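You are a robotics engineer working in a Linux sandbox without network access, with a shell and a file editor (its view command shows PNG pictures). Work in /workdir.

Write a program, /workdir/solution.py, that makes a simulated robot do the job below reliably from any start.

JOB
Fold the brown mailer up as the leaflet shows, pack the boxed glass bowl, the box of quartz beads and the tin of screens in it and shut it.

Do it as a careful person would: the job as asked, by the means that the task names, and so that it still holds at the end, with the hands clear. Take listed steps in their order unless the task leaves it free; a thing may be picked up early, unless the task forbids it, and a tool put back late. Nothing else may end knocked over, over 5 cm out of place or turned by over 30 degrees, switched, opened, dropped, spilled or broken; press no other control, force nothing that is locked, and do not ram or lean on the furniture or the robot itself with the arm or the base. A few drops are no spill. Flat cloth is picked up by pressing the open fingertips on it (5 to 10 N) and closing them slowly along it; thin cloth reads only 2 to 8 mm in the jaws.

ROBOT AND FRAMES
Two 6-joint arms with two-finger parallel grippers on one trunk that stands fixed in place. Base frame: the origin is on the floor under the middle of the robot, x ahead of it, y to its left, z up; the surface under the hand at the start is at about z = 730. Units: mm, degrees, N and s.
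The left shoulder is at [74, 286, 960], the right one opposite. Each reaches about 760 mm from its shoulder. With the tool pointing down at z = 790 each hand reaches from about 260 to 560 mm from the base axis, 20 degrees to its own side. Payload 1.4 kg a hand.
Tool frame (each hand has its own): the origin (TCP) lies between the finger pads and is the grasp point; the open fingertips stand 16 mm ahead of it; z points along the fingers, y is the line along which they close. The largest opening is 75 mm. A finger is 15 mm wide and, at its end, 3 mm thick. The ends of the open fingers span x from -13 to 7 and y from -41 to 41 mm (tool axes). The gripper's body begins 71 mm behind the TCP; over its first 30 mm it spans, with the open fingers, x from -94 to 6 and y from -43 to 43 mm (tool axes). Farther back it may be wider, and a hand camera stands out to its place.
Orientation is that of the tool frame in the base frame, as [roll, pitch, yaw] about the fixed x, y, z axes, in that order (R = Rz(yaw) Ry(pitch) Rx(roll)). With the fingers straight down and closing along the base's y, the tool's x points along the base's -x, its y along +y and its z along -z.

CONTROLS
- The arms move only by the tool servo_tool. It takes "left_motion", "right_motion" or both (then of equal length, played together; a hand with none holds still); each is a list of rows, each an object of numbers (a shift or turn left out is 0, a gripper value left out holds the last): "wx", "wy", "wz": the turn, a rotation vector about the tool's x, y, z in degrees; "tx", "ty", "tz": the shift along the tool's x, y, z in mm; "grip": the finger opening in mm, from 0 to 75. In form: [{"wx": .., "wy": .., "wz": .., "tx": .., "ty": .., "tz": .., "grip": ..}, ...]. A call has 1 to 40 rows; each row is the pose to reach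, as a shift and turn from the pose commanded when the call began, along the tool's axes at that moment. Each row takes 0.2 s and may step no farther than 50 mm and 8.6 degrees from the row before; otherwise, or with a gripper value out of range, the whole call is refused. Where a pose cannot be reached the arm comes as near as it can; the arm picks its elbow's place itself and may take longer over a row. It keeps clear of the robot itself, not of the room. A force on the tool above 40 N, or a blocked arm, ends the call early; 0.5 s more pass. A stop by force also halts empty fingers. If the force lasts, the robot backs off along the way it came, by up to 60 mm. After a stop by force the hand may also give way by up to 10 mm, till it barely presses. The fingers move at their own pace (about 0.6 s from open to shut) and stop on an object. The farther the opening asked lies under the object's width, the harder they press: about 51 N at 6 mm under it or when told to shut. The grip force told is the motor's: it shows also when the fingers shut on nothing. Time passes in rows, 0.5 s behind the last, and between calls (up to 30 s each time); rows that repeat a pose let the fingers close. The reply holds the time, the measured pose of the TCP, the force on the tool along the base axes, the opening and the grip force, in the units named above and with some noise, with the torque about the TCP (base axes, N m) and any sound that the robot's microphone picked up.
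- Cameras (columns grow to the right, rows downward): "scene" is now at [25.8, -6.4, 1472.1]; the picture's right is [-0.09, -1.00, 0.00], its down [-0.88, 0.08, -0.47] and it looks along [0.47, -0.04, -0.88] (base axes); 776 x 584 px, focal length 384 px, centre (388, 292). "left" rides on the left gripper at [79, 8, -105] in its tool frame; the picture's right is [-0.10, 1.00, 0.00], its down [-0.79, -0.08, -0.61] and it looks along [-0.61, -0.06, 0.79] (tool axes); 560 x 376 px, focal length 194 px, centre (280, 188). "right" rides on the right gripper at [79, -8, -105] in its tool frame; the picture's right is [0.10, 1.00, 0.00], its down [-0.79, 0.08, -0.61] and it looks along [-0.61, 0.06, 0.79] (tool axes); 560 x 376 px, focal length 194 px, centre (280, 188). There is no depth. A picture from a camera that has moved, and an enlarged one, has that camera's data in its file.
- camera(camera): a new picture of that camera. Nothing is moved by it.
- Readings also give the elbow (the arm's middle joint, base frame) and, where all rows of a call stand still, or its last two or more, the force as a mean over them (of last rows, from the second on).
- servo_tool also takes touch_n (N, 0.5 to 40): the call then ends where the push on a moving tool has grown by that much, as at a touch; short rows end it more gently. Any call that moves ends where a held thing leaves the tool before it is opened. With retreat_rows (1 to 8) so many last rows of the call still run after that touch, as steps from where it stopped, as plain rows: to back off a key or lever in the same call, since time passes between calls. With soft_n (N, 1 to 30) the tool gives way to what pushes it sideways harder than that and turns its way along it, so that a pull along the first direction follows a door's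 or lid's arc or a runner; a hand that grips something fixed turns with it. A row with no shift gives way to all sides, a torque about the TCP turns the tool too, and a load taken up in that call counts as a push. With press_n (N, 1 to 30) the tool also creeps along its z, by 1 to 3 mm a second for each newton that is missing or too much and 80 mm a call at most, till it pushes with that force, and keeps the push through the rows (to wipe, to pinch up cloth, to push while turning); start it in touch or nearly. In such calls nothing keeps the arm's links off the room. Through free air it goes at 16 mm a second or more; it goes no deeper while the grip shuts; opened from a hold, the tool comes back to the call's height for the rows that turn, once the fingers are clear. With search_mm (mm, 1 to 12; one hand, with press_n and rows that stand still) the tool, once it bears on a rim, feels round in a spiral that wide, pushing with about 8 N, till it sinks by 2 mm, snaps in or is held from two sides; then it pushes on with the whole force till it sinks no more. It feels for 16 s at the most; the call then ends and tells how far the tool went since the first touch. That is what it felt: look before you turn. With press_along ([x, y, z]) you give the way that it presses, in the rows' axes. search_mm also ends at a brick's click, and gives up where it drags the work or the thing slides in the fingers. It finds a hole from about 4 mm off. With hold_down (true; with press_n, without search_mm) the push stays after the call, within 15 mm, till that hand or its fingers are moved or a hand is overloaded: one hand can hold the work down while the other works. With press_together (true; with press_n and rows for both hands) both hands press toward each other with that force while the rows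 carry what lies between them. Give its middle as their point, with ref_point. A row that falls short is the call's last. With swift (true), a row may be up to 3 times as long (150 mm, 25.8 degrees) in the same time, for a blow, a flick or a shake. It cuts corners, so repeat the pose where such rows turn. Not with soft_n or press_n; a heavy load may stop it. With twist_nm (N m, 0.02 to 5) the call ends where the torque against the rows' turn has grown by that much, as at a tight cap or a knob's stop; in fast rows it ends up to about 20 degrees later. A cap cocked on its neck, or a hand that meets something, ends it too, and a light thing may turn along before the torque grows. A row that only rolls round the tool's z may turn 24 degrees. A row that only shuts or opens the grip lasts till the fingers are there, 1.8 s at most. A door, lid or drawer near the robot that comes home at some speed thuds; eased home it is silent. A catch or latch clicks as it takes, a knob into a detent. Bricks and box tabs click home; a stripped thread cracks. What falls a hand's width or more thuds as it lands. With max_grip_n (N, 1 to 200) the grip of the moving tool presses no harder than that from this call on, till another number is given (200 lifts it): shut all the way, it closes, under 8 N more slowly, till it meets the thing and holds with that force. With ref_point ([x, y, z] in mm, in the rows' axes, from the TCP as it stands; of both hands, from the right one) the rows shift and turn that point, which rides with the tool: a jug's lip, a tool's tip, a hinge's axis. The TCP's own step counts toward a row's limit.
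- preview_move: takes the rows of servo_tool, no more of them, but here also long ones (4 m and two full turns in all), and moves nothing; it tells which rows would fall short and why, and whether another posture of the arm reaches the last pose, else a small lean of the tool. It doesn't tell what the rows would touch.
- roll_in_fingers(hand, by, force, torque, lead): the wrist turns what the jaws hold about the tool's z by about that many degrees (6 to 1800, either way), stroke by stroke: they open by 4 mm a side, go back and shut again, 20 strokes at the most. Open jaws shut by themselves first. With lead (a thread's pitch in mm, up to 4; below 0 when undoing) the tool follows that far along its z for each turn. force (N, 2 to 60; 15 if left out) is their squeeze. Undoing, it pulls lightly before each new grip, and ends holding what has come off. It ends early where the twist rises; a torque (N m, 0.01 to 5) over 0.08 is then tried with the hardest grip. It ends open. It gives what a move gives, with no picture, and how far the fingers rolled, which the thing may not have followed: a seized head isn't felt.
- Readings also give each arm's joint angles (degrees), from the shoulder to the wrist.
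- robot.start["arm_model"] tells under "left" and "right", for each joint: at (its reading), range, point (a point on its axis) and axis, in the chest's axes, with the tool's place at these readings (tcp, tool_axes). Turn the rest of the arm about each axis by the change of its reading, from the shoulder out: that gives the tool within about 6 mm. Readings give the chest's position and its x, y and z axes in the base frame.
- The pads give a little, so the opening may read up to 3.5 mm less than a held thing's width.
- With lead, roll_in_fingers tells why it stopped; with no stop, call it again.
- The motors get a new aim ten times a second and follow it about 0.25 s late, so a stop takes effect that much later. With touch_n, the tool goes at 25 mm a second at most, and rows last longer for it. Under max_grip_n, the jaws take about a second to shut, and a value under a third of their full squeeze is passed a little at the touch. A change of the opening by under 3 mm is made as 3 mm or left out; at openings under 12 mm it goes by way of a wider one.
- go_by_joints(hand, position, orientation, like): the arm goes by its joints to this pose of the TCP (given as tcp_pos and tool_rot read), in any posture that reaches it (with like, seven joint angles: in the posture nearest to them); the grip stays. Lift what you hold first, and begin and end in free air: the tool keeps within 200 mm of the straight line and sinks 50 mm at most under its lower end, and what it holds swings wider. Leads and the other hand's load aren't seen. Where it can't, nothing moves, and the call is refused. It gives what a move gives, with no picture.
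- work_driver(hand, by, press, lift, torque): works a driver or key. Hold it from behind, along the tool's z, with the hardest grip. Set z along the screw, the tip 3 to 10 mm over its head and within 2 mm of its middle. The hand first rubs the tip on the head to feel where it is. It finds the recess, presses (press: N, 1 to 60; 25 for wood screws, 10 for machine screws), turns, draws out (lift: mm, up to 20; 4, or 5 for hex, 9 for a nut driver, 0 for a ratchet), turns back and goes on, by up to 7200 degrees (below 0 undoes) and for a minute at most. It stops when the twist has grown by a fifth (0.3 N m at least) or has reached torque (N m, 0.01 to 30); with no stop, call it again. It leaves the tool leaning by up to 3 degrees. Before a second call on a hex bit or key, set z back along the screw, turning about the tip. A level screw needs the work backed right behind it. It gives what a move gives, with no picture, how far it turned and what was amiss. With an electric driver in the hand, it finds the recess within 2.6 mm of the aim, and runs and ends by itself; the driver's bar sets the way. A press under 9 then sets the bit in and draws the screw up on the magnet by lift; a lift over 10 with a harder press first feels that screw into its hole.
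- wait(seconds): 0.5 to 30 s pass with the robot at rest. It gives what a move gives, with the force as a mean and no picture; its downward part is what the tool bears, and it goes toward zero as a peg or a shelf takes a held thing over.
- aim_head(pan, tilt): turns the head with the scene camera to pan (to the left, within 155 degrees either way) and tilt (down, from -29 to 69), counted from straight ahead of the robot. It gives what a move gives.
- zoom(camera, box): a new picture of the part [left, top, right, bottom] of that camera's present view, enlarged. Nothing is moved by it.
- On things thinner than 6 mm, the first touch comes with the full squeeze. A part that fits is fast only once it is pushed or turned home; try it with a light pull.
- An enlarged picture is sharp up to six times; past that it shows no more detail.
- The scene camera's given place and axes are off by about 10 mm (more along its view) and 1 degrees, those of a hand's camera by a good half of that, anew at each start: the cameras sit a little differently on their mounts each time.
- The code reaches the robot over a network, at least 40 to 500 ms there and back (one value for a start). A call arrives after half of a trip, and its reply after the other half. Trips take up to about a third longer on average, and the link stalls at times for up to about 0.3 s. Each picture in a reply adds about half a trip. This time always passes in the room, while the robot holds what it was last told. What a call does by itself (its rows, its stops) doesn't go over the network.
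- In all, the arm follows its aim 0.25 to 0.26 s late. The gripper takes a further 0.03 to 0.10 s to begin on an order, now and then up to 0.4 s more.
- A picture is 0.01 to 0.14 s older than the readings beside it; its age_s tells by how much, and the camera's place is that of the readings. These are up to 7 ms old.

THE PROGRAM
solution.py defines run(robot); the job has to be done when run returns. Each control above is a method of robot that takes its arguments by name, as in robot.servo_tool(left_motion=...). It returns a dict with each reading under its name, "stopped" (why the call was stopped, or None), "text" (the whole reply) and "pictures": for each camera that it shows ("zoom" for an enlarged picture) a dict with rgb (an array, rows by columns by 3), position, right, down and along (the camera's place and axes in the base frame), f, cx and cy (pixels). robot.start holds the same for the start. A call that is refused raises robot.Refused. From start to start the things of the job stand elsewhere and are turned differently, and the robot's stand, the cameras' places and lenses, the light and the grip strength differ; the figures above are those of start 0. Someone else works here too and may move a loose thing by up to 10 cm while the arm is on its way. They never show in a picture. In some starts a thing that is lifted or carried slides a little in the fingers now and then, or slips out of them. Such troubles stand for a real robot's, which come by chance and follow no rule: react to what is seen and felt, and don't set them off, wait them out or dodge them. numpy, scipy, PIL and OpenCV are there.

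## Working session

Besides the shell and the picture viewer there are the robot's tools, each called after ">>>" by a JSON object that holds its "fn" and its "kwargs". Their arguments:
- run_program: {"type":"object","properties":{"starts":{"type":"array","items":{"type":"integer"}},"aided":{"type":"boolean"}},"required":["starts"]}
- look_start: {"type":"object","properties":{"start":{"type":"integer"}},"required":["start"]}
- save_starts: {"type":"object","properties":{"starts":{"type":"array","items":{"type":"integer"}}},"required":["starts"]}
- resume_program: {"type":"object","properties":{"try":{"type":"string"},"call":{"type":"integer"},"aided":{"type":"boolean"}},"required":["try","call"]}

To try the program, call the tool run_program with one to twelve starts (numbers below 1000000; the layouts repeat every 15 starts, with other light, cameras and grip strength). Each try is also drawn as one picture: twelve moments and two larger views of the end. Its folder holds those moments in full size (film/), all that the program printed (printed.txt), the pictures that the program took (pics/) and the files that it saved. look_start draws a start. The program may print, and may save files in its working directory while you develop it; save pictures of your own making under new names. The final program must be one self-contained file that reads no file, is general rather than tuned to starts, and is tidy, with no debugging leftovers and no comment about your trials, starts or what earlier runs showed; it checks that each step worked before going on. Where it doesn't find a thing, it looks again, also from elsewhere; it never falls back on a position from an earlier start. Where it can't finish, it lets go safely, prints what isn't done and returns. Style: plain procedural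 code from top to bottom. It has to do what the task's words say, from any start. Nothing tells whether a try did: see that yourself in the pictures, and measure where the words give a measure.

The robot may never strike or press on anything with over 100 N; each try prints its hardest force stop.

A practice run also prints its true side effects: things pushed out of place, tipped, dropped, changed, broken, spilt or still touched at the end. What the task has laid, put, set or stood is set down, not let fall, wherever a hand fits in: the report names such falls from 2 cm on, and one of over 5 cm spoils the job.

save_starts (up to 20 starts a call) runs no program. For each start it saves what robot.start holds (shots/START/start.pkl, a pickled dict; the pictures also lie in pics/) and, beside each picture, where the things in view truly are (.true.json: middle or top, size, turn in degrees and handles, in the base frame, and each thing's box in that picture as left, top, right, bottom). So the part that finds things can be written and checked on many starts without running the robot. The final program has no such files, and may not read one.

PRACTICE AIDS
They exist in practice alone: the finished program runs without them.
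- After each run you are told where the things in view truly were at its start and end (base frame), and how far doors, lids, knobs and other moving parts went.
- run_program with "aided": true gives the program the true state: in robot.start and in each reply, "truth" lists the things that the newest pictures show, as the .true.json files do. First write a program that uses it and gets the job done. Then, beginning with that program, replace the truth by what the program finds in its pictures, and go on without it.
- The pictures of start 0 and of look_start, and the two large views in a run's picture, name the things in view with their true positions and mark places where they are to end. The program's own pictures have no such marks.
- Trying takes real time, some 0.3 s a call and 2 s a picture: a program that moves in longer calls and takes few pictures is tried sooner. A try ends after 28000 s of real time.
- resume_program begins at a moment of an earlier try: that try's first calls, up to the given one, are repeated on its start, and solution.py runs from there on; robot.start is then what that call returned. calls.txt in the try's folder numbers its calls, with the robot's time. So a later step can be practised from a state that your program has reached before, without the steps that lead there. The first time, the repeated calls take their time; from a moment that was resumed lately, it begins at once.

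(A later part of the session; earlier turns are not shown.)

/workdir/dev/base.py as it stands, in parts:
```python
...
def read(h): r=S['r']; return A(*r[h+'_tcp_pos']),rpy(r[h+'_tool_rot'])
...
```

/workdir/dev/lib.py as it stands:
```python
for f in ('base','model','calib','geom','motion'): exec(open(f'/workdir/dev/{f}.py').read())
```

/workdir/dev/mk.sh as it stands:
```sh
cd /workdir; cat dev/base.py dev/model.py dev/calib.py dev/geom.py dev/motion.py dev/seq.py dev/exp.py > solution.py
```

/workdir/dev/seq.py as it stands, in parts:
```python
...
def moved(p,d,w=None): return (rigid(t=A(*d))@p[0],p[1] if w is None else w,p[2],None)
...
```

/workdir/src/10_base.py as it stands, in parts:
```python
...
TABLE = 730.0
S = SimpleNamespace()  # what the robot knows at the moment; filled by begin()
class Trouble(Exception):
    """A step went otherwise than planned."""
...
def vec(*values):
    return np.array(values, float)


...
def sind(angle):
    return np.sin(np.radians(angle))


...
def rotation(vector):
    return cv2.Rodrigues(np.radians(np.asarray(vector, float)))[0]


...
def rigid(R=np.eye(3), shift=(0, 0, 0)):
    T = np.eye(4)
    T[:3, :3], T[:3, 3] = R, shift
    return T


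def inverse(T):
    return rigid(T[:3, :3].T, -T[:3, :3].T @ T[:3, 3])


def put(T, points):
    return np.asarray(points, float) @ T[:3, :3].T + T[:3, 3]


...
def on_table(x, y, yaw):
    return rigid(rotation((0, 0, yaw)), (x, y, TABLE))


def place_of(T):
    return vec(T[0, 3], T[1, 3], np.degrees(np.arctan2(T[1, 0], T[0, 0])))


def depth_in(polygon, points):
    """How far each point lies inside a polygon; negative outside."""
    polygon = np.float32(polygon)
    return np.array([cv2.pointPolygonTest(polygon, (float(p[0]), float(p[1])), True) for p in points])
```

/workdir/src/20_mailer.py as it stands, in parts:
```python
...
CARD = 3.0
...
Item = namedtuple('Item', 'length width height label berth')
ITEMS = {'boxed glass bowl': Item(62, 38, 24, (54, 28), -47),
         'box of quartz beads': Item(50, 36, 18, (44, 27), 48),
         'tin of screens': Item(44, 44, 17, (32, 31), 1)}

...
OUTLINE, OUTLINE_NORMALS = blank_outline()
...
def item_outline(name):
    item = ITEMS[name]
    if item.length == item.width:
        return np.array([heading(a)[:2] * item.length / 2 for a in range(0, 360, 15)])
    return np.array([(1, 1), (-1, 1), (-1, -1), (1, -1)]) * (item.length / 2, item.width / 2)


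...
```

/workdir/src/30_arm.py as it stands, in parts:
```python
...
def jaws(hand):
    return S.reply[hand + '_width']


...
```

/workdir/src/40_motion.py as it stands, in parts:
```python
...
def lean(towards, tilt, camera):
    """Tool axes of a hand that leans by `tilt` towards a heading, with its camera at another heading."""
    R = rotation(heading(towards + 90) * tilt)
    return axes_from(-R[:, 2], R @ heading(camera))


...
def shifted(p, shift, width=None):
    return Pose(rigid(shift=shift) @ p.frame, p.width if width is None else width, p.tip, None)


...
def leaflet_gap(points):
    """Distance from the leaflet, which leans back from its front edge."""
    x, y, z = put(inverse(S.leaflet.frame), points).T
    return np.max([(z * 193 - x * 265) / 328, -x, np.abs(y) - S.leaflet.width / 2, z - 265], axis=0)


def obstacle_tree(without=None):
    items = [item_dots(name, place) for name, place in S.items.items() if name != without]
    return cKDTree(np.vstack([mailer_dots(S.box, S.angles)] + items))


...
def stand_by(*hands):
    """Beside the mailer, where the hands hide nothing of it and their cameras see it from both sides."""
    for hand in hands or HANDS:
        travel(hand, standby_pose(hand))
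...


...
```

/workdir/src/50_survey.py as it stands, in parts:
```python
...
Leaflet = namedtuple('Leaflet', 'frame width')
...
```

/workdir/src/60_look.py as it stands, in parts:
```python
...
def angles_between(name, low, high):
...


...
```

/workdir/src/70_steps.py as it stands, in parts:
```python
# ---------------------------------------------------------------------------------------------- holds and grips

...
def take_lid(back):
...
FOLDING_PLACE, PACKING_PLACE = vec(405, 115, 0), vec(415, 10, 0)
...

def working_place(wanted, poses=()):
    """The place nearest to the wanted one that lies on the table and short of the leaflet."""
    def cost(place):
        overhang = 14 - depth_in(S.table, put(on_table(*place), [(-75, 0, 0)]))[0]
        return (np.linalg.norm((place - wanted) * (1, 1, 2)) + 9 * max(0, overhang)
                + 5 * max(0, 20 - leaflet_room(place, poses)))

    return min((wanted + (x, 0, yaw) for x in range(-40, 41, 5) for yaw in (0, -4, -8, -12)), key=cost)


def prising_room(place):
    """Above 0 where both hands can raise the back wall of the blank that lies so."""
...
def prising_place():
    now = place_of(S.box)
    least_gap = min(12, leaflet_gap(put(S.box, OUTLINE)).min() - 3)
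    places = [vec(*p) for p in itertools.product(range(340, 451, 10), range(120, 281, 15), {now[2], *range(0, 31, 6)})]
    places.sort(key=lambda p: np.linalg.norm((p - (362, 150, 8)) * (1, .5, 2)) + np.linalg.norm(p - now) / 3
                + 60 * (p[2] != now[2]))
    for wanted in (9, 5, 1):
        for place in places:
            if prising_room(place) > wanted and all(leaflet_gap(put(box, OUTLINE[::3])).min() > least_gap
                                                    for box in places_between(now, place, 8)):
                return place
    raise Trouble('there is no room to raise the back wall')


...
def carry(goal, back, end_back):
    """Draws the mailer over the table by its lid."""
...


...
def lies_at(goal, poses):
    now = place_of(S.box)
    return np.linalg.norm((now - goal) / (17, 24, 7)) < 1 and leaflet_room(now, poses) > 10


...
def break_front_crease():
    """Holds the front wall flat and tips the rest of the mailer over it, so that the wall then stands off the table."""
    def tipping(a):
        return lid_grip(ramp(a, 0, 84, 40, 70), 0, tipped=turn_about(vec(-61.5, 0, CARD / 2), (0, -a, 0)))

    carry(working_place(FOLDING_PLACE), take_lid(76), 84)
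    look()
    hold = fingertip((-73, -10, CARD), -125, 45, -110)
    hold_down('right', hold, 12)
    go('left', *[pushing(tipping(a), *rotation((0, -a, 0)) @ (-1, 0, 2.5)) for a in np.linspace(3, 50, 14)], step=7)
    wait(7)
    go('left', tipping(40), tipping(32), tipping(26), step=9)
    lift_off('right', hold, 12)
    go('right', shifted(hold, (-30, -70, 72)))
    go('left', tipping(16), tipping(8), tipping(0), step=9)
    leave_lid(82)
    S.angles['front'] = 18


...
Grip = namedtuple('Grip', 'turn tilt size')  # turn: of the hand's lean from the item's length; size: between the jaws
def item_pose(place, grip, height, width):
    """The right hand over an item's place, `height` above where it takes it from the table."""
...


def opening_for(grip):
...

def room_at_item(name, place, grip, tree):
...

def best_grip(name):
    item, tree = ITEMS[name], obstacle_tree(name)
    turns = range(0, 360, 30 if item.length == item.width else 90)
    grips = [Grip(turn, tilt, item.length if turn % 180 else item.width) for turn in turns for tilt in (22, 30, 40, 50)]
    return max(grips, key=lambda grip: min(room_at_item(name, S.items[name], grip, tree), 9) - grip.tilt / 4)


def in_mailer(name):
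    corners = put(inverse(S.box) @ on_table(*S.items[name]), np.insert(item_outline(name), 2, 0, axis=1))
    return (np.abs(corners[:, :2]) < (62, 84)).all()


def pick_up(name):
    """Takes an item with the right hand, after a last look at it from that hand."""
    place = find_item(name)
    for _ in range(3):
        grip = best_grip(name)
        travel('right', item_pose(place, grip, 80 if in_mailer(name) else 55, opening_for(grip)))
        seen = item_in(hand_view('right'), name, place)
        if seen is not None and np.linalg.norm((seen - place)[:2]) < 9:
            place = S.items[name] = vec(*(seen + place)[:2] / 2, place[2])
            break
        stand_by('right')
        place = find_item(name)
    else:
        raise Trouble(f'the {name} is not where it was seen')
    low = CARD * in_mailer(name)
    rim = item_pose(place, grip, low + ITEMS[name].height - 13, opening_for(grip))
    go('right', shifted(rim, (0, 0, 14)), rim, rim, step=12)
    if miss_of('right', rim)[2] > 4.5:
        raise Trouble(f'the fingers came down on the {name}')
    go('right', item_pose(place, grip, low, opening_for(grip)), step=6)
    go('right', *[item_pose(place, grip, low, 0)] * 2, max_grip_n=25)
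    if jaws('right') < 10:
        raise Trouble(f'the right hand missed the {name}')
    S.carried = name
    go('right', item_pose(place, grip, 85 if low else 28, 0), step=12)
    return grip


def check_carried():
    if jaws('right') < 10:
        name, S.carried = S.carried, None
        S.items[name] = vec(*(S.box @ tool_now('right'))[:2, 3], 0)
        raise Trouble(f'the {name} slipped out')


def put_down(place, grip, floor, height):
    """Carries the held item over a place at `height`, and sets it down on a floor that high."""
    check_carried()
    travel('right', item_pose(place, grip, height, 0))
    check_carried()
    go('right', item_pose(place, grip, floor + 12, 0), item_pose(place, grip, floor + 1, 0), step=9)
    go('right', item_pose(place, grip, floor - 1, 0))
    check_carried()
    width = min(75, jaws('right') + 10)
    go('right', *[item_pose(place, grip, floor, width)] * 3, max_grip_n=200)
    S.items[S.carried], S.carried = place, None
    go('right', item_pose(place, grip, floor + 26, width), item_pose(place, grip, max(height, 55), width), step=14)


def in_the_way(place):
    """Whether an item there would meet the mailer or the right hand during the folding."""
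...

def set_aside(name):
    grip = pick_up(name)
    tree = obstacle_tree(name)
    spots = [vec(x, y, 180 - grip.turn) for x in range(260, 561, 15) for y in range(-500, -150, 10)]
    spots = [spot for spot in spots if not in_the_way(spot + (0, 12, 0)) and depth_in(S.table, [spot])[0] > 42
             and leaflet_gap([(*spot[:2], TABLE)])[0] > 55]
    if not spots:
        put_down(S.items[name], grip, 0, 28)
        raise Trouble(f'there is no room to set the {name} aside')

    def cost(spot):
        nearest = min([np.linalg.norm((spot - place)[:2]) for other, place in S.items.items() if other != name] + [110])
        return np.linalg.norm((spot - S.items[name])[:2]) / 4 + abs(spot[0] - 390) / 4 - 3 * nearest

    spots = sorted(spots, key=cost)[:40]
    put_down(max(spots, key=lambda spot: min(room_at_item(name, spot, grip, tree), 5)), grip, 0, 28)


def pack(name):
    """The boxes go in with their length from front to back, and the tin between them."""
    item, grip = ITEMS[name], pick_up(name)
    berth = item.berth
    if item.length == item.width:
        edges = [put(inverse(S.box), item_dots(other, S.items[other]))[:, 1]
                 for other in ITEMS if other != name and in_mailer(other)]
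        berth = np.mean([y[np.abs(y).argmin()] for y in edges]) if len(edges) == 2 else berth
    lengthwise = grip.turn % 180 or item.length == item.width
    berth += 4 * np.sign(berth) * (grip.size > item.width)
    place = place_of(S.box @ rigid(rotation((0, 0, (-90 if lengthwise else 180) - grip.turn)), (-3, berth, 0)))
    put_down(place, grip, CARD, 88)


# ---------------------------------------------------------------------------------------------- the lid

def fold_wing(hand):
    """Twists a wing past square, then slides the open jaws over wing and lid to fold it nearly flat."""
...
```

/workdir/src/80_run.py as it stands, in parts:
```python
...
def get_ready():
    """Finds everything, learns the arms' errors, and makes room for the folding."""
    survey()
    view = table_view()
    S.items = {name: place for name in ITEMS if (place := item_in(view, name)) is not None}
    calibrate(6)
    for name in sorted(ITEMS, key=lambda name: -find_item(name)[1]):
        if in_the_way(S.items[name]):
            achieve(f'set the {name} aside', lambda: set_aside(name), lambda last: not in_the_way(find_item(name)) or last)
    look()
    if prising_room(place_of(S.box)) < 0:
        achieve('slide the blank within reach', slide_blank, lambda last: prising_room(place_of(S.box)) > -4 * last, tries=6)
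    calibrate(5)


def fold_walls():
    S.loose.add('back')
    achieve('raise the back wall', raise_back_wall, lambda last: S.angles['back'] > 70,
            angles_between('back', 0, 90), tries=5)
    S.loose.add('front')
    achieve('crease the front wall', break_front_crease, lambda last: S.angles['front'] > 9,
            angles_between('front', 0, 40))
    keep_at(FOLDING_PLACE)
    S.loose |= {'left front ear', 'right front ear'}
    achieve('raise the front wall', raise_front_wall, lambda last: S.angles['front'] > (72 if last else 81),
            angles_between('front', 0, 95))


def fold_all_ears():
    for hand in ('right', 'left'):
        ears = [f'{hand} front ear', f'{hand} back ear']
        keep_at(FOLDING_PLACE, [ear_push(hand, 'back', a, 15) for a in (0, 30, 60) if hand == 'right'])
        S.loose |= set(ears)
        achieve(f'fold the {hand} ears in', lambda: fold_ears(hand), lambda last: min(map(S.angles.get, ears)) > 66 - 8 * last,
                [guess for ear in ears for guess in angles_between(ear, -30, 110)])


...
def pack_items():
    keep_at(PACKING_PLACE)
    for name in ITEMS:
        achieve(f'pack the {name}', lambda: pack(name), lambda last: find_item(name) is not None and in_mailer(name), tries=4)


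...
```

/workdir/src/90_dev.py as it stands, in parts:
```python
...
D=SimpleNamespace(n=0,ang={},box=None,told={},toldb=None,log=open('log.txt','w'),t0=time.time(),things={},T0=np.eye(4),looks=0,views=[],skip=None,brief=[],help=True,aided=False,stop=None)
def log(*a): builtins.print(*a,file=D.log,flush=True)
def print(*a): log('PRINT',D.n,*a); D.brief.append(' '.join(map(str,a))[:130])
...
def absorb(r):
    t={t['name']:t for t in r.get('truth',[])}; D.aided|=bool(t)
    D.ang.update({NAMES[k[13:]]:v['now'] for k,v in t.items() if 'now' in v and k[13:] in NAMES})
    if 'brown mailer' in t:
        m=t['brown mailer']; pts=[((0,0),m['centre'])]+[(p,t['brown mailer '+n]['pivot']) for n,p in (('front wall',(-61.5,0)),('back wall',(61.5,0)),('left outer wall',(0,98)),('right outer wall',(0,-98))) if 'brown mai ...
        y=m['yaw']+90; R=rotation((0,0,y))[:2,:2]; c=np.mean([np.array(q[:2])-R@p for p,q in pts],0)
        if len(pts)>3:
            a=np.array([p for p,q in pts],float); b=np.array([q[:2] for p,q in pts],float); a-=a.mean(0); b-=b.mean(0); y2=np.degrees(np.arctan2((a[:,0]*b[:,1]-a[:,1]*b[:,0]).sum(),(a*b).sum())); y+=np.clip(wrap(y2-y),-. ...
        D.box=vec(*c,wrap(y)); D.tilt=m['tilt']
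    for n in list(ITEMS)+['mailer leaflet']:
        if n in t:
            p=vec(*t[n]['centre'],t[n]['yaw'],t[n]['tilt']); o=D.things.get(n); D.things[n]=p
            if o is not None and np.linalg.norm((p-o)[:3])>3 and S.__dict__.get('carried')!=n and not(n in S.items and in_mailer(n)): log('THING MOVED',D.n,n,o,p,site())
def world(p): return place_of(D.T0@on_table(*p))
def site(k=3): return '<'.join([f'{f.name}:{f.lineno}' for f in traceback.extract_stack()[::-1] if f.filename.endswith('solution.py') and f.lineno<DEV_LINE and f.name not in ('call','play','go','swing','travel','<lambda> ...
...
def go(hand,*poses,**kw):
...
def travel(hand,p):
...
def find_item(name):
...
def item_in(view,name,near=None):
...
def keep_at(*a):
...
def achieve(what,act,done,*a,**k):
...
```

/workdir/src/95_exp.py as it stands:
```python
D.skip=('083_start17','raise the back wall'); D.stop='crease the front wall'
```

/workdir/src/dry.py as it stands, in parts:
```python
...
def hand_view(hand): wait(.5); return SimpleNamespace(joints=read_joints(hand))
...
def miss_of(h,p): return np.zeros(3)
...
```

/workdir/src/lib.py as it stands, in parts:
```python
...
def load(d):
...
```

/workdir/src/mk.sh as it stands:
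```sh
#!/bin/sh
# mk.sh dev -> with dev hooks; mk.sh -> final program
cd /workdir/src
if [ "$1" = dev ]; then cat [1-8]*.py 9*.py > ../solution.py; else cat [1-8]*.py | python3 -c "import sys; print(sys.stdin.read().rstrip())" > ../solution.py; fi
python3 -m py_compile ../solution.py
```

```bash
cd /workdir; python3 - <<'E'
s=open('src/70_steps.py').read()
def rep(a,b,n=1):
    global s
    assert s.count(a)>=1,a
    s=s.replace(a,b)
rep('''def working_place(wanted, poses=()):
    """The place nearest to the wanted one that lies on the table and short of the leaflet."""
    def cost(place):
        overhang = 14 - depth_in(S.table, put(on_table(*place), [(-75, 0, 0)]))[0]
''','''def working_place(wanted, poses=(), apron=18):
    """The place nearest to the wanted one that lies short of the leaflet, with so much table before its floor."""
    def cost(place):
        overhang = apron - depth_in(S.table, put(on_table(*place), [(-61.5, 0, 0)]))[0]
''')
rep("for x in range(-40, 41, 5)","for x in range(-40, 51, 5)")
rep("carry(working_place(FOLDING_PLACE), take_lid(76), 84)","carry(working_place(FOLDING_PLACE, apron=50), take_lid(76), 84)")
rep("for wanted in (9, 5, 1):","for wanted in (9, 5, 1, -np.inf):")
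rep('''    now = place_of(S.box)
    least_gap''','''    """Where to slide the blank next; where the leaflet bars the straight way, a place part of the way there."""
    now = place_of(S.box)
    least_gap''')
rep('''    return np.linalg.norm((now - goal) / (17, 24, 7)) < 1 and''','''    offset = vec(min(now[0] - goal[0], max(0, now[0] - 447)), *(now - goal)[1:])
    return np.linalg.norm(offset / (17, 24, 7)) < 1 and''')
a=s.index('def best_grip'); b=s.index('def check_carried')
s=s[:a]+'''def best_grip(name):
    item, tree = ITEMS[name], obstacle_tree(name)
    turns = range(0, 360, 30 if item.length == item.width else 90)
    grips = [Grip(turn, tilt, item.length if turn % 180 else item.width) for turn in turns for tilt in (22, 30, 40, 50)]
    return max(grips, key=lambda grip: (min(room_at_item(name, S.items[name], grip, tree), 9) - grip.tilt / 4
                                        - 9 * (grip.size > item.width)))


def in_mailer(name):
    corners = put(inverse(S.box) @ on_table(*S.items[name]), np.insert(item_outline(name), 2, 0, axis=1))
    return (np.abs(corners[:, :2]) < (63, 91)).all()


def apart(name, a, b):
    """How far an item's ends lie apart between two of its places."""
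    item = ITEMS[name]
    return np.linalg.norm((a - b)[:2]) + abs(sind(a[2] - b[2])) * (item.length - item.width) * 3


def hover_over(name):
    """Brings the right hand over an item and has a last look from there, in case the item has been moved."""
    place, confirmed = find_item(name), False
    for _ in range(4):
        grip = best_grip(name)
        travel('right', item_pose(place, grip, 80 if in_mailer(name) else 55, opening_for(grip)))
        seen = item_in(hand_view('right'), name, place)
        if seen is not None and apart(name, seen, place) < (26 if confirmed else 13):
            return vec(*(.7 * seen + .3 * place)[:2], place[2]), grip
        if confirmed:
            return place, grip
        stand_by('right')
        before, place = place, find_item(name)
        confirmed = apart(name, before, place) < 4
    raise Trouble(f'the {name} is not where it was seen')


def pick_up(name):
    place, grip = hover_over(name)
    low = CARD * in_mailer(name)
    rim = item_pose(place, grip, low + ITEMS[name].height - 13, opening_for(grip))
    go('right', shifted(rim, (0, 0, 14)), rim, rim, step=12)
    if miss_of('right', rim)[2] > 4.5:
        raise Trouble(f'the fingers came down on the {name}')
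    go('right', item_pose(place, grip, low, opening_for(grip)), step=6)
    go('right', *[item_pose(place, grip, low, 0)] * 2, max_grip_n=25)
    if jaws('right') < 10:
        raise Trouble(f'the right hand missed the {name}')
    S.carried = name
    go('right', item_pose(place, grip, 85 if low else 28, 0), step=12)
    return grip


'''+s[b:]
rep("width = min(75, jaws('right') + 10)","width = min(75, jaws('right') + 9)")
rep('''def set_aside(name):
    grip = pick_up(name)
    tree = obstacle_tree(name)
    spots = [vec(x, y, 180 - grip.turn) for''','''def set_aside(name, grip):
    """Sets the held item down to the right, turned so that it can be taken by its long sides."""
    tree, towards = obstacle_tree(name), 255 if grip.size > ITEMS[name].width else 180
    spots = [vec(x, y, towards - grip.turn) for''')
a=s.index('def pack(name)'); b=s.index('# ------',a)
s=s[:a]+'''def pack(name):
    """The tin goes in the middle and the boxes to its sides, with their length from front to back."""
    grip = pick_up(name)
    if grip.size > ITEMS[name].width:
        set_aside(name, grip)
        stand_by('right')
        grip = pick_up(name)
    put_down(place_of(S.box @ rigid(rotation((0, 0, 180 - grip.turn)), (-5, ITEMS[name].berth, 0))), grip, CARD, 88)


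def packed(name, lenient=True):
    """Whether an item lies in the mailer, and unless lenient so that it leaves room for the others."""
    y = put(inverse(S.box), (*find_item(name)[:2], TABLE))[1]
    return in_mailer(name) and (lenient or abs(y - ITEMS[name].berth) < (15 if ITEMS[name].berth else 7))


'''+s[b:]
open('src/70_steps.py','w').write(s)
s=open('src/20_mailer.py').read()
rep('''ITEMS = {'boxed glass bowl': Item(62, 38, 24, (54, 28), -47),
         'box of quartz beads': Item(50, 36, 18, (44, 27), 48),
         'tin of screens': Item(44, 44, 17, (32, 31), 1)}''','''ITEMS = {'tin of screens': Item(44, 44, 17, (32, 31), 0),
         'boxed glass bowl': Item(62, 38, 24, (54, 28), -48),
         'box of quartz beads': Item(50, 36, 18, (44, 27), 48)}''')
open('src/20_mailer.py','w').write(s)
s=open('src/80_run.py').read()
rep('''            achieve(f'set the {name} aside', lambda: set_aside(name), lambda last: not in_the_way(find_item(name)) or last)''','''            achieve(f'set the {name} aside', lambda: set_aside(name, pick_up(name)),
                    lambda last: not in_the_way(find_item(name)) or last)''')
rep('''    keep_at(PACKING_PLACE)
    for name in ITEMS:
        achieve(f'pack the {name}', lambda: pack(name), lambda last: find_item(name) is not None and in_mailer(name), tries=4)
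''','''    for name in 2 * list(ITEMS):
        if not packed(name):
            keep_at(PACKING_PLACE)
            achieve(f'pack the {name}', lambda: pack(name), lambda last: packed(name, last), tries=4)
''')
rep("[guess for ear in ears for guess in angles_between(ear, -30, 110)])","[guess for ear in ears for guess in angles_between(ear, -30, 110)], tries=4)")
rep("angles_between('front', 0, 40))","angles_between('front', 0, 40), tries=4)")
open('src/80_run.py','w').write(s)
s=open('src/90_dev.py').read()
rep("log('THING MOVED',D.n,n,o,p,site())","log('THING MOVED',D.__dict__.get('seen '+n),D.n,n,o,p,site())\n            D.__dict__['seen '+n]=D.n")
open('src/90_dev.py','w').write(s)
E
cat src/dry.py | head -90
```

```text
# dry run with an ideal robot: python3 src/dry.py 0 1 2
exec(open('/workdir/src/lib.py').read())
import traceback
class Refused(Exception): pass
class Fake:
    Refused=Refused
    def __init__(s,start):
        s.T={h:rigid(Rotation.from_euler('xyz',start[h+'_tool_rot'],degrees=True).as_matrix(),start[h+'_tcp_pos']) for h in HANDS}
        s.w={h:75 for h in HANDS}; s.held=0; s.start=start; s.t=0; s.n=0; s.low={}
    def reply(s):
        r={'stopped':None,'text':'','pictures':{}}; s.n+=1; s.t+=.9
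        for h in HANDS:
            r.update({h+'_tcp_pos':s.T[h][:3,3],h+'_tool_rot':Rotation.from_matrix(s.T[h][:3,:3]).as_euler('xyz',degrees=True),h+'_width':max(s.w[h],s.held if h=='right' and s.held else 2)})
        return r
    def note(s,k,v):
        w=[f.name for f in traceback.extract_stack() if f.filename.endswith('70_steps.py') and f.name!='<lambda>']; w='/'.join(w[:1]+w[-1:][:len(w)-1]) or 'run'
        tr=any(f.name=='travel' for f in traceback.extract_stack())
        k=(w+('T' if tr else ''),k)
        if k not in s.low or v<s.low[k]: s.low[k]=v
    def servo_tool(s,**kw):
        T0=dict(s.T); n=len(kw.get('left_motion') or kw.get('right_motion')); assert 1<=n<=40; s.t+=.2*n
        if kw.get('max_grip_n')==25: s.held=38
        if kw.get('max_grip_n')==200: s.held=0
        for i in range(n):
            for h in HANDS:
                if h+'_motion' in kw:
                    d=kw[h+'_motion'][i]; T=T0[h]@rigid(rotation([d['wx'],d['wy'],d['wz']]),[d['tx'],d['ty'],d['tz']]); c=inverse(s.T[h])@T
                    assert np.linalg.norm(c[:3,3])<=50 and np.linalg.norm(rotation_vector(c[:3,:3]))<=8.6 and 0<=d['grip']<=75,(h,d)
                    s.T[h]=T; s.w[h]=d['grip']; s.note(h[0]+':room',joint_room(joints_of(h,T))+9)
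            if (i%3==0 or i==n-1) and hasattr(S,'leaflet'):
                bl={h:arm_balls(h,true_arm(h,joints_of(h,s.T[h])),s.w[h]) for h in HANDS}
                s.note('gap',gap_between(*[b[b[:,3]>6.5] for b in bl.values()])-12)
                for h,c in bl.items():
                    if h+'_motion' in kw:
                        s.note(h[0]+':leaf',(leaflet_gap(c[:,:3])-c[:,3]).min()-5)
                        s.note(h[0]+':body',(np.hypot(np.maximum(c[:,0]-150,0),np.maximum(c[:,2]-893,0))-c[:,3]).min()-5)
                        its=[item_dots(n_,p) for n_,p in S.items.items() if n_!=S.carried and not in_mailer(n_) and n_!=s.picking]
                        if its: s.note(h[0]+':item',(cdist(c[:,:3],np.vstack(its)).min(1)-c[:,3]).min()-5)
        if hasattr(S,'leaflet'):
            md=mailer_dots(S.box,S.angles)[::3]; s.note('box:leaf',leaflet_gap(md).min()+3)
            its=[item_dots(n_,p)*(1,1,0) for n_,p in S.items.items() if n_!=S.carried and not in_mailer(n_)]
            if its: s.note('box:item',cdist(md[md[:,2]<760]*(1,1,0),np.vstack(its)).min()-5)
        return s.reply()
    picking=None
    def wait(s,seconds): s.t+=seconds; return s.reply()
    def go_by_joints(s,hand,position,orientation): s.T[hand]=rigid(Rotation.from_euler('xyz',orientation,degrees=True).as_matrix(),position); return s.reply()
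def survey():
    for hand in HANDS: swing(hand,[read_joints(hand),joints_of(hand,parked(hand))],0); renew_aim(hand)
    p=R.start['pictures']['scene']; S.table=find_table(develop(p,given_camera(p))); m=TR['brown mailer']; S.box=on_table(*m['centre'][:2],m['yaw']+90)
    x,y=LEAF[k]; S.leaflet=Leaflet(on_table(x,y-210,0),420)
    S.items={n:vec(*TR[n]['centre'][:2],TR[n]['yaw']) if n in TR else print('  no',n) or vec(430+70*i,S.table[:,1].min()+130,30) for i,n in enumerate(ITEMS)}
def table_view(): pass
def item_in(view,name,near=None): return S.items[name]
def find_item(name):
    S.scene_error=np.eye(4); S.overview=SimpleNamespace(given=rigid(shift=(25,0,1472)))
    for h in HANDS:
        if hides(h,vec(*S.items[name][:2],745)): park(h); V and print("   park",h,name)
    return S.items[name]
def hand_view(hand): wait(.5); return SimpleNamespace(joints=read_joints(hand))
def camera_from_blank(v): return 1
def fit_errors(): pass
def miss_of(h,p): return np.zeros(3)
def look(g=(),h=()):
    if S.angles['back']>70 and S.angles['front']>80 and 0: pass
    R.t+=1
_pick=pick_up
def pick_up(n): R.picking=n; return _pick(n)
_ach=achieve
def achieve(what,act,*a,**k):
    t,c,b=R.t,time.time(),place_of(S.box); inside=[n for n in ITEMS if in_mailer(n)]; B=S.box
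    _ach(what,act,*a,**k); R.picking=None
    if V or 'move' in what: print(f'  {what}: {R.t-t:.0f}s cpu {time.time()-c:.0f}',place_of(S.box),*[p for n,p in S.items.items() if n in what])
_carry=carry
def carry(*a):
    inside=[n for n in ITEMS if in_mailer(n)]; B=S.box; _carry(*a)
    for n in inside: S.items[n]=place_of(S.box@inverse(B)@on_table(*S.items[n]))
LEAF=[(553,-75),(485,-65),(582,10),(662,70),(594,98),(610,-134),(578,-82),(538,98),(554,-146),(586,18),(638,-34),(602,-122),(546,34),(550,-74),(562,-58)]
V='v' in sys.argv
FORCE=[vec(*map(float,a[2:].split(','))) for a in sys.argv if a.startswith('w=')]
if FORCE:
    FOLDING_PLACE=FORCE[0]
for k in [int(a) for a in sys.argv[1:] if a.isdigit()]:
    st=pickle.load(open(f'/workdir/shots/{k}/start.pkl','rb')); TR={}
    for c in ('left','right','scene'): TR.update({t['name']:t for t in json.load(open(f'/workdir/shots/{k}/pics/000_{c}.true.json'))['things']})
    S.__dict__.clear(); R=Fake(st); c=time.time(); print('== layout',k)
    try: run(R)
    except Exception: print(*traceback.format_exc().split('\n')[-5:])
    print(f' {R.t:.0f}s {R.n} calls cpu {time.time()-c:.0f}','; '.join(f'{w} {k}={v:.0f}' for (w,k),v in R.low.items() if v<(16 if 'leaf' in k or 'body' in k else 6) and 'T' not in w))
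```

```bash
cd /workdir; (python3 src/dry.py 0 2 4 6 8 10 12 14 > /tmp/o0 2>&1 & python3 src/dry.py 1 3 5 7 9 11 13 > /tmp/o1 2>&1; wait; cat /tmp/o0 /tmp/o1 | grep -v "move the mailer\|is folded" | sed 's/  */ /g; s/raise_//g; s/break_//g' | cut -c1-330); cat > /tmp/t3.py <<'E'
exec(open('/workdir/src/lib.py').read())
c=pickle.load(open(f'/workdir/runs/083_start19/at slide the blank within reach.pkl','rb')); S.__dict__.update(c['S']); S.leaflet=Leaflet(*S.leaflet)
print(place_of(S.box),put(S.leaflet.frame,(0,S.leaflet.width/2,0)),S.table.min(0),leaflet_gap(put(S.box, OUTLINE)).min())
for i in range(3):
    t=time.time(); p=prising_place(); print(p,prising_room(p),time.time()-t); S.box=on_table(*p)
E
python3 /tmp/t3.py
```

```text
== layout 0
 1107s 359 calls cpu 23 pick_up box:leaf=8; set_aside/put_down box:leaf=8; slide_blank box:leaf=8; fold_ears gap=2
== layout 2
 1182s 388 calls cpu 26 fold_ears gap=2
== layout 4
 1213s 396 calls cpu 34 pick_up box:leaf=7; set_aside/put_down box:leaf=7; slide_blank box:leaf=7; fold_ears gap=2
== layout 6
 1138s 374 calls cpu 25 fold_ears gap=2
== layout 8
 1118s 362 calls cpu 32 fold_ears gap=2
== layout 10
 1118s 366 calls cpu 26 fold_ears gap=2
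== layout 12
 1207s 403 calls cpu 38 fold_ears gap=2
== layout 14
 1096s 355 calls cpu 25 fold_ears gap=2
== layout 1
 1173s 388 calls cpu 26 back_wall/hold_down r:body=16; fold_ears gap=-0; side_crease/hold_down r:leaf=14; side_crease/lift_off r:leaf=15; fold_tuck r:body=6
== layout 3
 1184s 391 calls cpu 30 fold_ears gap=1
== layout 5
 1107s 359 calls cpu 25 fold_ears gap=2
== layout 7
 1175s 388 calls cpu 33 fold_ears gap=2
== layout 9
 1164s 377 calls cpu 38 fold_ears gap=2
== layout 11
 1150s 377 calls cpu 34 fold_ears gap=2
== layout 13
 1129s 367 calls cpu 26 fold_ears gap=2
[431.5 264.7  60.2] [577.4  91.9 730. ] [ 237.1 -338. ] 11.380220826581393
[400.  270.   60.2] -48.39390279020901 11.768036127090454
[370. 210.  18.] 18.93054196072184 0.2543473243713379
[370. 195.  18.] 12.567521210017674 0.017543554306030273
```

```bash
cd /workdir
echo "D.help=False" > src/95_exp.py; sh src/mk.sh dev
```

```text
(no output)
```

>>> {"fn": "run_program", "kwargs": {"starts": [30,31,32,33,34,35,36,39,40,41,43,44], "aided": true}}

```text
start 30: the program ran to its end; ended at 1165 s after 476 calls; force stops 0; side effects: none; picture: runs/090_start30/film.png
truly, at the start (base frame, mm): brown mailer middle [441.0, 68.0, 731.0], turned -83.0 degrees; boxed glass bowl middle [322.0, -175.0, 742.0], turned 13.0 degrees; brown mailer inside top [445.0, 68.0, 733.0], turned -83.0 degrees; box of quartz beads middle [299.0, -296.0, 739.0], turned -43.0 degrees; tin of screens middle [421.0, -313.0, 739.0], turned -63.0 degrees; brown mailer front wall middle [349.0, 57.0, 731.0], turned to 0.0 degrees (shut 90.0, open 0.0); brown mailer right front ear middle [364.0, -65.0, 731.0], turned to -0.0 degrees (shut 90.0, open 0.0); brown mailer left front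 ear middle [336.0, 178.0, 731.0], turned to -0.0 degrees (shut 90.0, open 0.0); brown mailer right outer wall middle [456.0, -62.0, 731.0], turned to 0.0 degrees (shut 90.0, open 0.0); brown mailer right wall top middle [460.0, -96.0, 731.0], turned to 0.0 degrees (shut 90.0, open 0.0); brown mailer left outer wall middle [426.0, 197.0, 731.0], turned to 0.0 degrees (shut 90.0, open 0.0); brown mailer right inner wall middle [464.0, -130.0, 731.0], turned to 0.0 degrees (shut 90.0, open 0.0); brown mailer left wall top middle [422.0, 231.0, 731.0], turned to 0.0 degrees (shut 90.0, open 0.0); brown mailer back wall middle [534.0, 78.0, 731.0], turned to -0.0 degrees (shut 90.0, open 0.0); brown mailer left inner wall middle [418.0, 265.0, 731.0], turned to 0.0 degrees (shut 90.0, open 0.0); brown mailer right back ear middle [546.0, -43.0, 731.0], turned to 0.0 degrees (shut 90.0, open 0.0)
truly, at the end (base frame, mm): brown mailer middle [405.0, 10.0, 731.0], turned -85.0 degrees; brown mailer left wall top middle [398.0, 105.0, 795.0], turned to 88.5 degrees (shut 90.0, open 0.0); brown mailer right wall top middle [413.0, -85.0, 795.0], turned to 86.6 degrees (shut 90.0, open 0.0); brown mailer left outer wall middle [398.0, 109.0, 763.0], turned to 89.6 degrees (shut 90.0, open 0.0); brown mailer right outer wall middle [413.0, -88.0, 763.0], turned to 89.6 degrees (shut 90.0, open 0.0); brown mailer right front ear middle [379.0, -87.0, 762.0], turned to 89.5 degrees (shut 90.0, open 0.0); brown mailer left inner wall middle [398.0, 101.0, 764.0], turned to 90.8 degrees (shut 90.0, open 0.0); brown mailer left lid wing middle [399.0, 97.0, 769.0], turned to 90.9 degrees (shut 90.0, open 0.0); brown mailer left front ear middle [364.0, 102.0, 762.0], turned to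 89.5 degrees (shut 90.0, open 0.0); brown mailer right inner wall middle [413.0, -81.0, 764.0], turned to 92.8 degrees (shut 90.0, open 0.0); brown mailer right lid wing middle [412.0, -76.0, 769.0], turned to 91.0 degrees (shut 90.0, open 0.0); brown mailer lid middle [406.0, 10.0, 792.0], turned to 91.0 degrees (shut 90.0, open 0.0); mailer leaflet middle [649.0, -285.0, 863.0], turned -90.0 degrees; brown mailer front wall middle [344.0, 5.0, 763.0], turned to 89.2 degrees (shut 90.0, open 0.0); brown mailer tuck flap middle [347.0, 6.0, 762.0], turned to 88.6 degrees (shut 90.0, open 0.0); brown mailer back wall middle [466.0, 15.0, 763.0], turned to 91.2 degrees (shut 90.0, open 0.0)
truly, parts that move: brown mailer front wall turns from 90 (shut) to 0 (open) degrees: 0 at the start, 0 to 151.7 on the way, 89.2 at the end; brown mailer right front ear turns from 90 (shut) to 0 (open) degrees: -0 at the start, -47.6 to 148 on the way, 89.5 at the end; brown mailer left front ear turns from 90 (shut) to 0 (open) degrees: -0 at the start, -47.6 to 150.3 on the way, 89.5 at the end; brown mailer right outer wall turns from 90 (shut) to 0 (open) degrees: 0 at the start, 0 to 90.4 on the way, 89.6 at the end; brown mailer right wall top turns from 90 (shut) to 0 (open) degrees: 0 at the start, 0 to 98.8 on the way, 86.6 at the end; brown mailer left outer wall turns from 90 (shut) to 0 (open) degrees: 0 at the start, 0 to 90.4 on the way, 89.6 at the end; brown mailer right inner wall turns from 90 (shut) to 0 (open) degrees: 0 at the start, -0.1 to 111.2 on the way, 92.8 at the end; brown mailer left wall top turns from 90 (shut) to 0 (open) degrees: 0 at the start, -1 to 99.4 on the way, 88.5 at the end
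raise the front wall x3 | The mailer is folded, packed and shut.

start 31: the program ran to its end; ended at 1227 s after 482 calls; force stops 0; side effects: none; picture: runs/090_start31/film.png
truly, at the start (base frame, mm): brown mailer middle [407.0, 173.0, 731.0], turned -86.0 degrees; boxed glass bowl middle [403.0, -142.0, 742.0], turned -22.0 degrees; brown mailer inside top [411.0, 173.0, 733.0], turned -86.0 degrees; box of quartz beads middle [305.0, -279.0, 739.0], turned -134.0 degrees; tin of screens middle [254.0, -45.0, 739.0], turned -123.0 degrees; brown mailer front wall middle [314.0, 166.0, 731.0], turned to 0.0 degrees (shut 90.0, open 0.0); brown mailer right front ear middle [324.0, 44.0, 731.0], turned to -0.0 degrees (shut 90.0, open 0.0); brown mailer right outer wall middle [416.0, 43.0, 731.0], turned to 0.0 degrees (shut 90.0, open 0.0); brown mailer right wall top middle [419.0, 8.0, 731.0], turned to 0.0 degrees (shut 90.0, open 0.0); brown mailer left front ear middle [306.0, 288.0, 731.0], turned to -0.0 degrees (shut 90.0, open 0.0); brown mailer right inner wall middle [422.0, -26.0, 731.0], turned to 0.0 degrees (shut 90.0, open 0.0); brown mailer back wall middle [500.0, 180.0, 731.0], turned to -0.0 degrees (shut 90.0, open 0.0); brown mailer left outer wall middle [397.0, 302.0, 731.0], turned to 0.0 degrees (shut 90.0, open 0.0); brown mailer right back ear middle [507.0, 58.0, 731.0], turned to 0.0 degrees (shut 90.0, open 0.0); brown mailer left wall top middle [395.0, 337.0, 731.0], turned to 0.0 degrees (shut 90.0, open 0.0); brown mailer left back ear middle [489.0, 302.0, 731.0], turned to 0.0 degrees (shut 90.0, open 0.0)
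truly, at the end (base frame, mm): brown mailer middle [396.0, 18.0, 731.0], turned -91.0 degrees; brown mailer left wall top middle [397.0, 113.0, 795.0], turned to 89.4 degrees (shut 90.0, open 0.0); brown mailer right wall top middle [395.0, -77.0, 795.0], turned to 86.8 degrees (shut 90.0, open 0.0); brown mailer left outer wall middle [397.0, 117.0, 763.0], turned to 89.6 degrees (shut 90.0, open 0.0); brown mailer right outer wall middle [395.0, -80.0, 763.0], turned to 89.6 degrees (shut 90.0, open 0.0); brown mailer right front ear middle [360.0, -77.0, 762.0], turned to 89.5 degrees (shut 90.0, open 0.0); brown mailer left front ear middle [362.0, 114.0, 762.0], turned to 89.5 degrees (shut 90.0, open 0.0); brown mailer left inner wall middle [397.0, 109.0, 764.0], turned to 89.9 degrees (shut 90.0, open 0.0); brown mailer left lid wing middle [397.0, 104.0, 769.0], turned to 91.3 degrees (shut 90.0, open 0.0); brown mailer right inner wall middle [395.0, -73.0, 764.0], turned to 92.5 degrees (shut 90.0, open 0.0); brown mailer right lid wing middle [395.0, -68.0, 769.0], turned to 91.2 degrees (shut 90.0, open 0.0); mailer leaflet middle [593.0, -266.0, 863.0], turned -91.0 degrees; brown mailer lid middle [396.0, 18.0, 792.0], turned to 91.0 degrees (shut 90.0, open 0.0); brown mailer front wall middle [334.0, 19.0, 763.0], turned to 89.2 degrees (shut 90.0, open 0.0); brown mailer tuck flap middle [337.0, 19.0, 762.0], turned to 88.6 degrees (shut 90.0, open 0.0); brown mailer back wall middle [457.0, 17.0, 763.0], turned to 91.2 degrees (shut 90.0, open 0.0)
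truly, parts that move: brown mailer front wall turns from 90 (shut) to 0 (open) degrees: 0 at the start, 0 to 148.9 on the way, 89.2 at the end; brown mailer right front ear turns from 90 (shut) to 0 (open) degrees: -0 at the start, -36.3 to 148.3 on the way, 89.5 at the end; brown mailer right outer wall turns from 90 (shut) to 0 (open) degrees: 0 at the start, 0 to 90.3 on the way, 89.6 at the end; brown mailer right wall top turns from 90 (shut) to 0 (open) degrees: 0 at the start, -0.1 to 98.9 on the way, 86.8 at the end; brown mailer left front ear turns from 90 (shut) to 0 (open) degrees: -0 at the start, -36.3 to 149.1 on the way, 89.5 at the end; brown mailer right inner wall turns from 90 (shut) to 0 (open) degrees: 0 at the start, -0.1 to 105.6 on the way, 92.5 at the end; brown mailer back wall turns from 90 (shut) to 0 (open) degrees: -0 at the start, -0 to 131.3 on the way, 91.2 at the end; brown mailer left outer wall turns from 90 (shut) to 0 (open) degrees: 0 at the start, 0 to 90.3 on the way, 89.6 at the end
move the mailer x2 | The mailer is folded, packed and shut.

start 32: the program ran to its end; ended at 1190 s after 475 calls; force stops 0; side effects: none; picture: runs/090_start32/film.png
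truly, at the start (base frame, mm): brown mailer middle [489.0, 275.0, 731.0], turned -74.0 degrees; boxed glass bowl middle [507.0, -167.0, 742.0], turned 54.0 degrees; brown mailer inside top [493.0, 276.0, 733.0], turned -74.0 degrees; box of quartz beads middle [413.0, -118.0, 739.0], turned -29.0 degrees; tin of screens middle [433.0, 16.0, 739.0], turned 64.0 degrees; brown mailer front wall middle [400.0, 250.0, 731.0], turned to 0.0 degrees (shut 90.0, open 0.0); brown mailer right front ear middle [435.0, 132.0, 731.0], turned to -0.0 degrees (shut 90.0, open 0.0); brown mailer left front ear middle [367.0, 367.0, 731.0], turned to -0.0 degrees (shut 90.0, open 0.0); brown mailer right outer wall middle [525.0, 150.0, 731.0], turned to 0.0 degrees (shut 90.0, open 0.0); brown mailer right wall top middle [535.0, 117.0, 731.0], turned to 0.0 degrees (shut 90.0, open 0.0); brown mailer right inner wall middle [545.0, 84.0, 731.0], turned to 0.0 degrees (shut 90.0, open 0.0); brown mailer left outer wall middle [453.0, 400.0, 731.0], turned to 0.0 degrees (shut 90.0, open 0.0); brown mailer back wall middle [579.0, 301.0, 731.0], turned to -0.0 degrees (shut 90.0, open 0.0); brown mailer left wall top middle [444.0, 434.0, 731.0], turned to 0.0 degrees (shut 90.0, open 0.0); brown mailer right back ear middle [611.0, 183.0, 731.0], turned to 0.0 degrees (shut 90.0, open 0.0); brown mailer left inner wall middle [434.0, 467.0, 731.0], turned to 0.0 degrees (shut 90.0, open 0.0)
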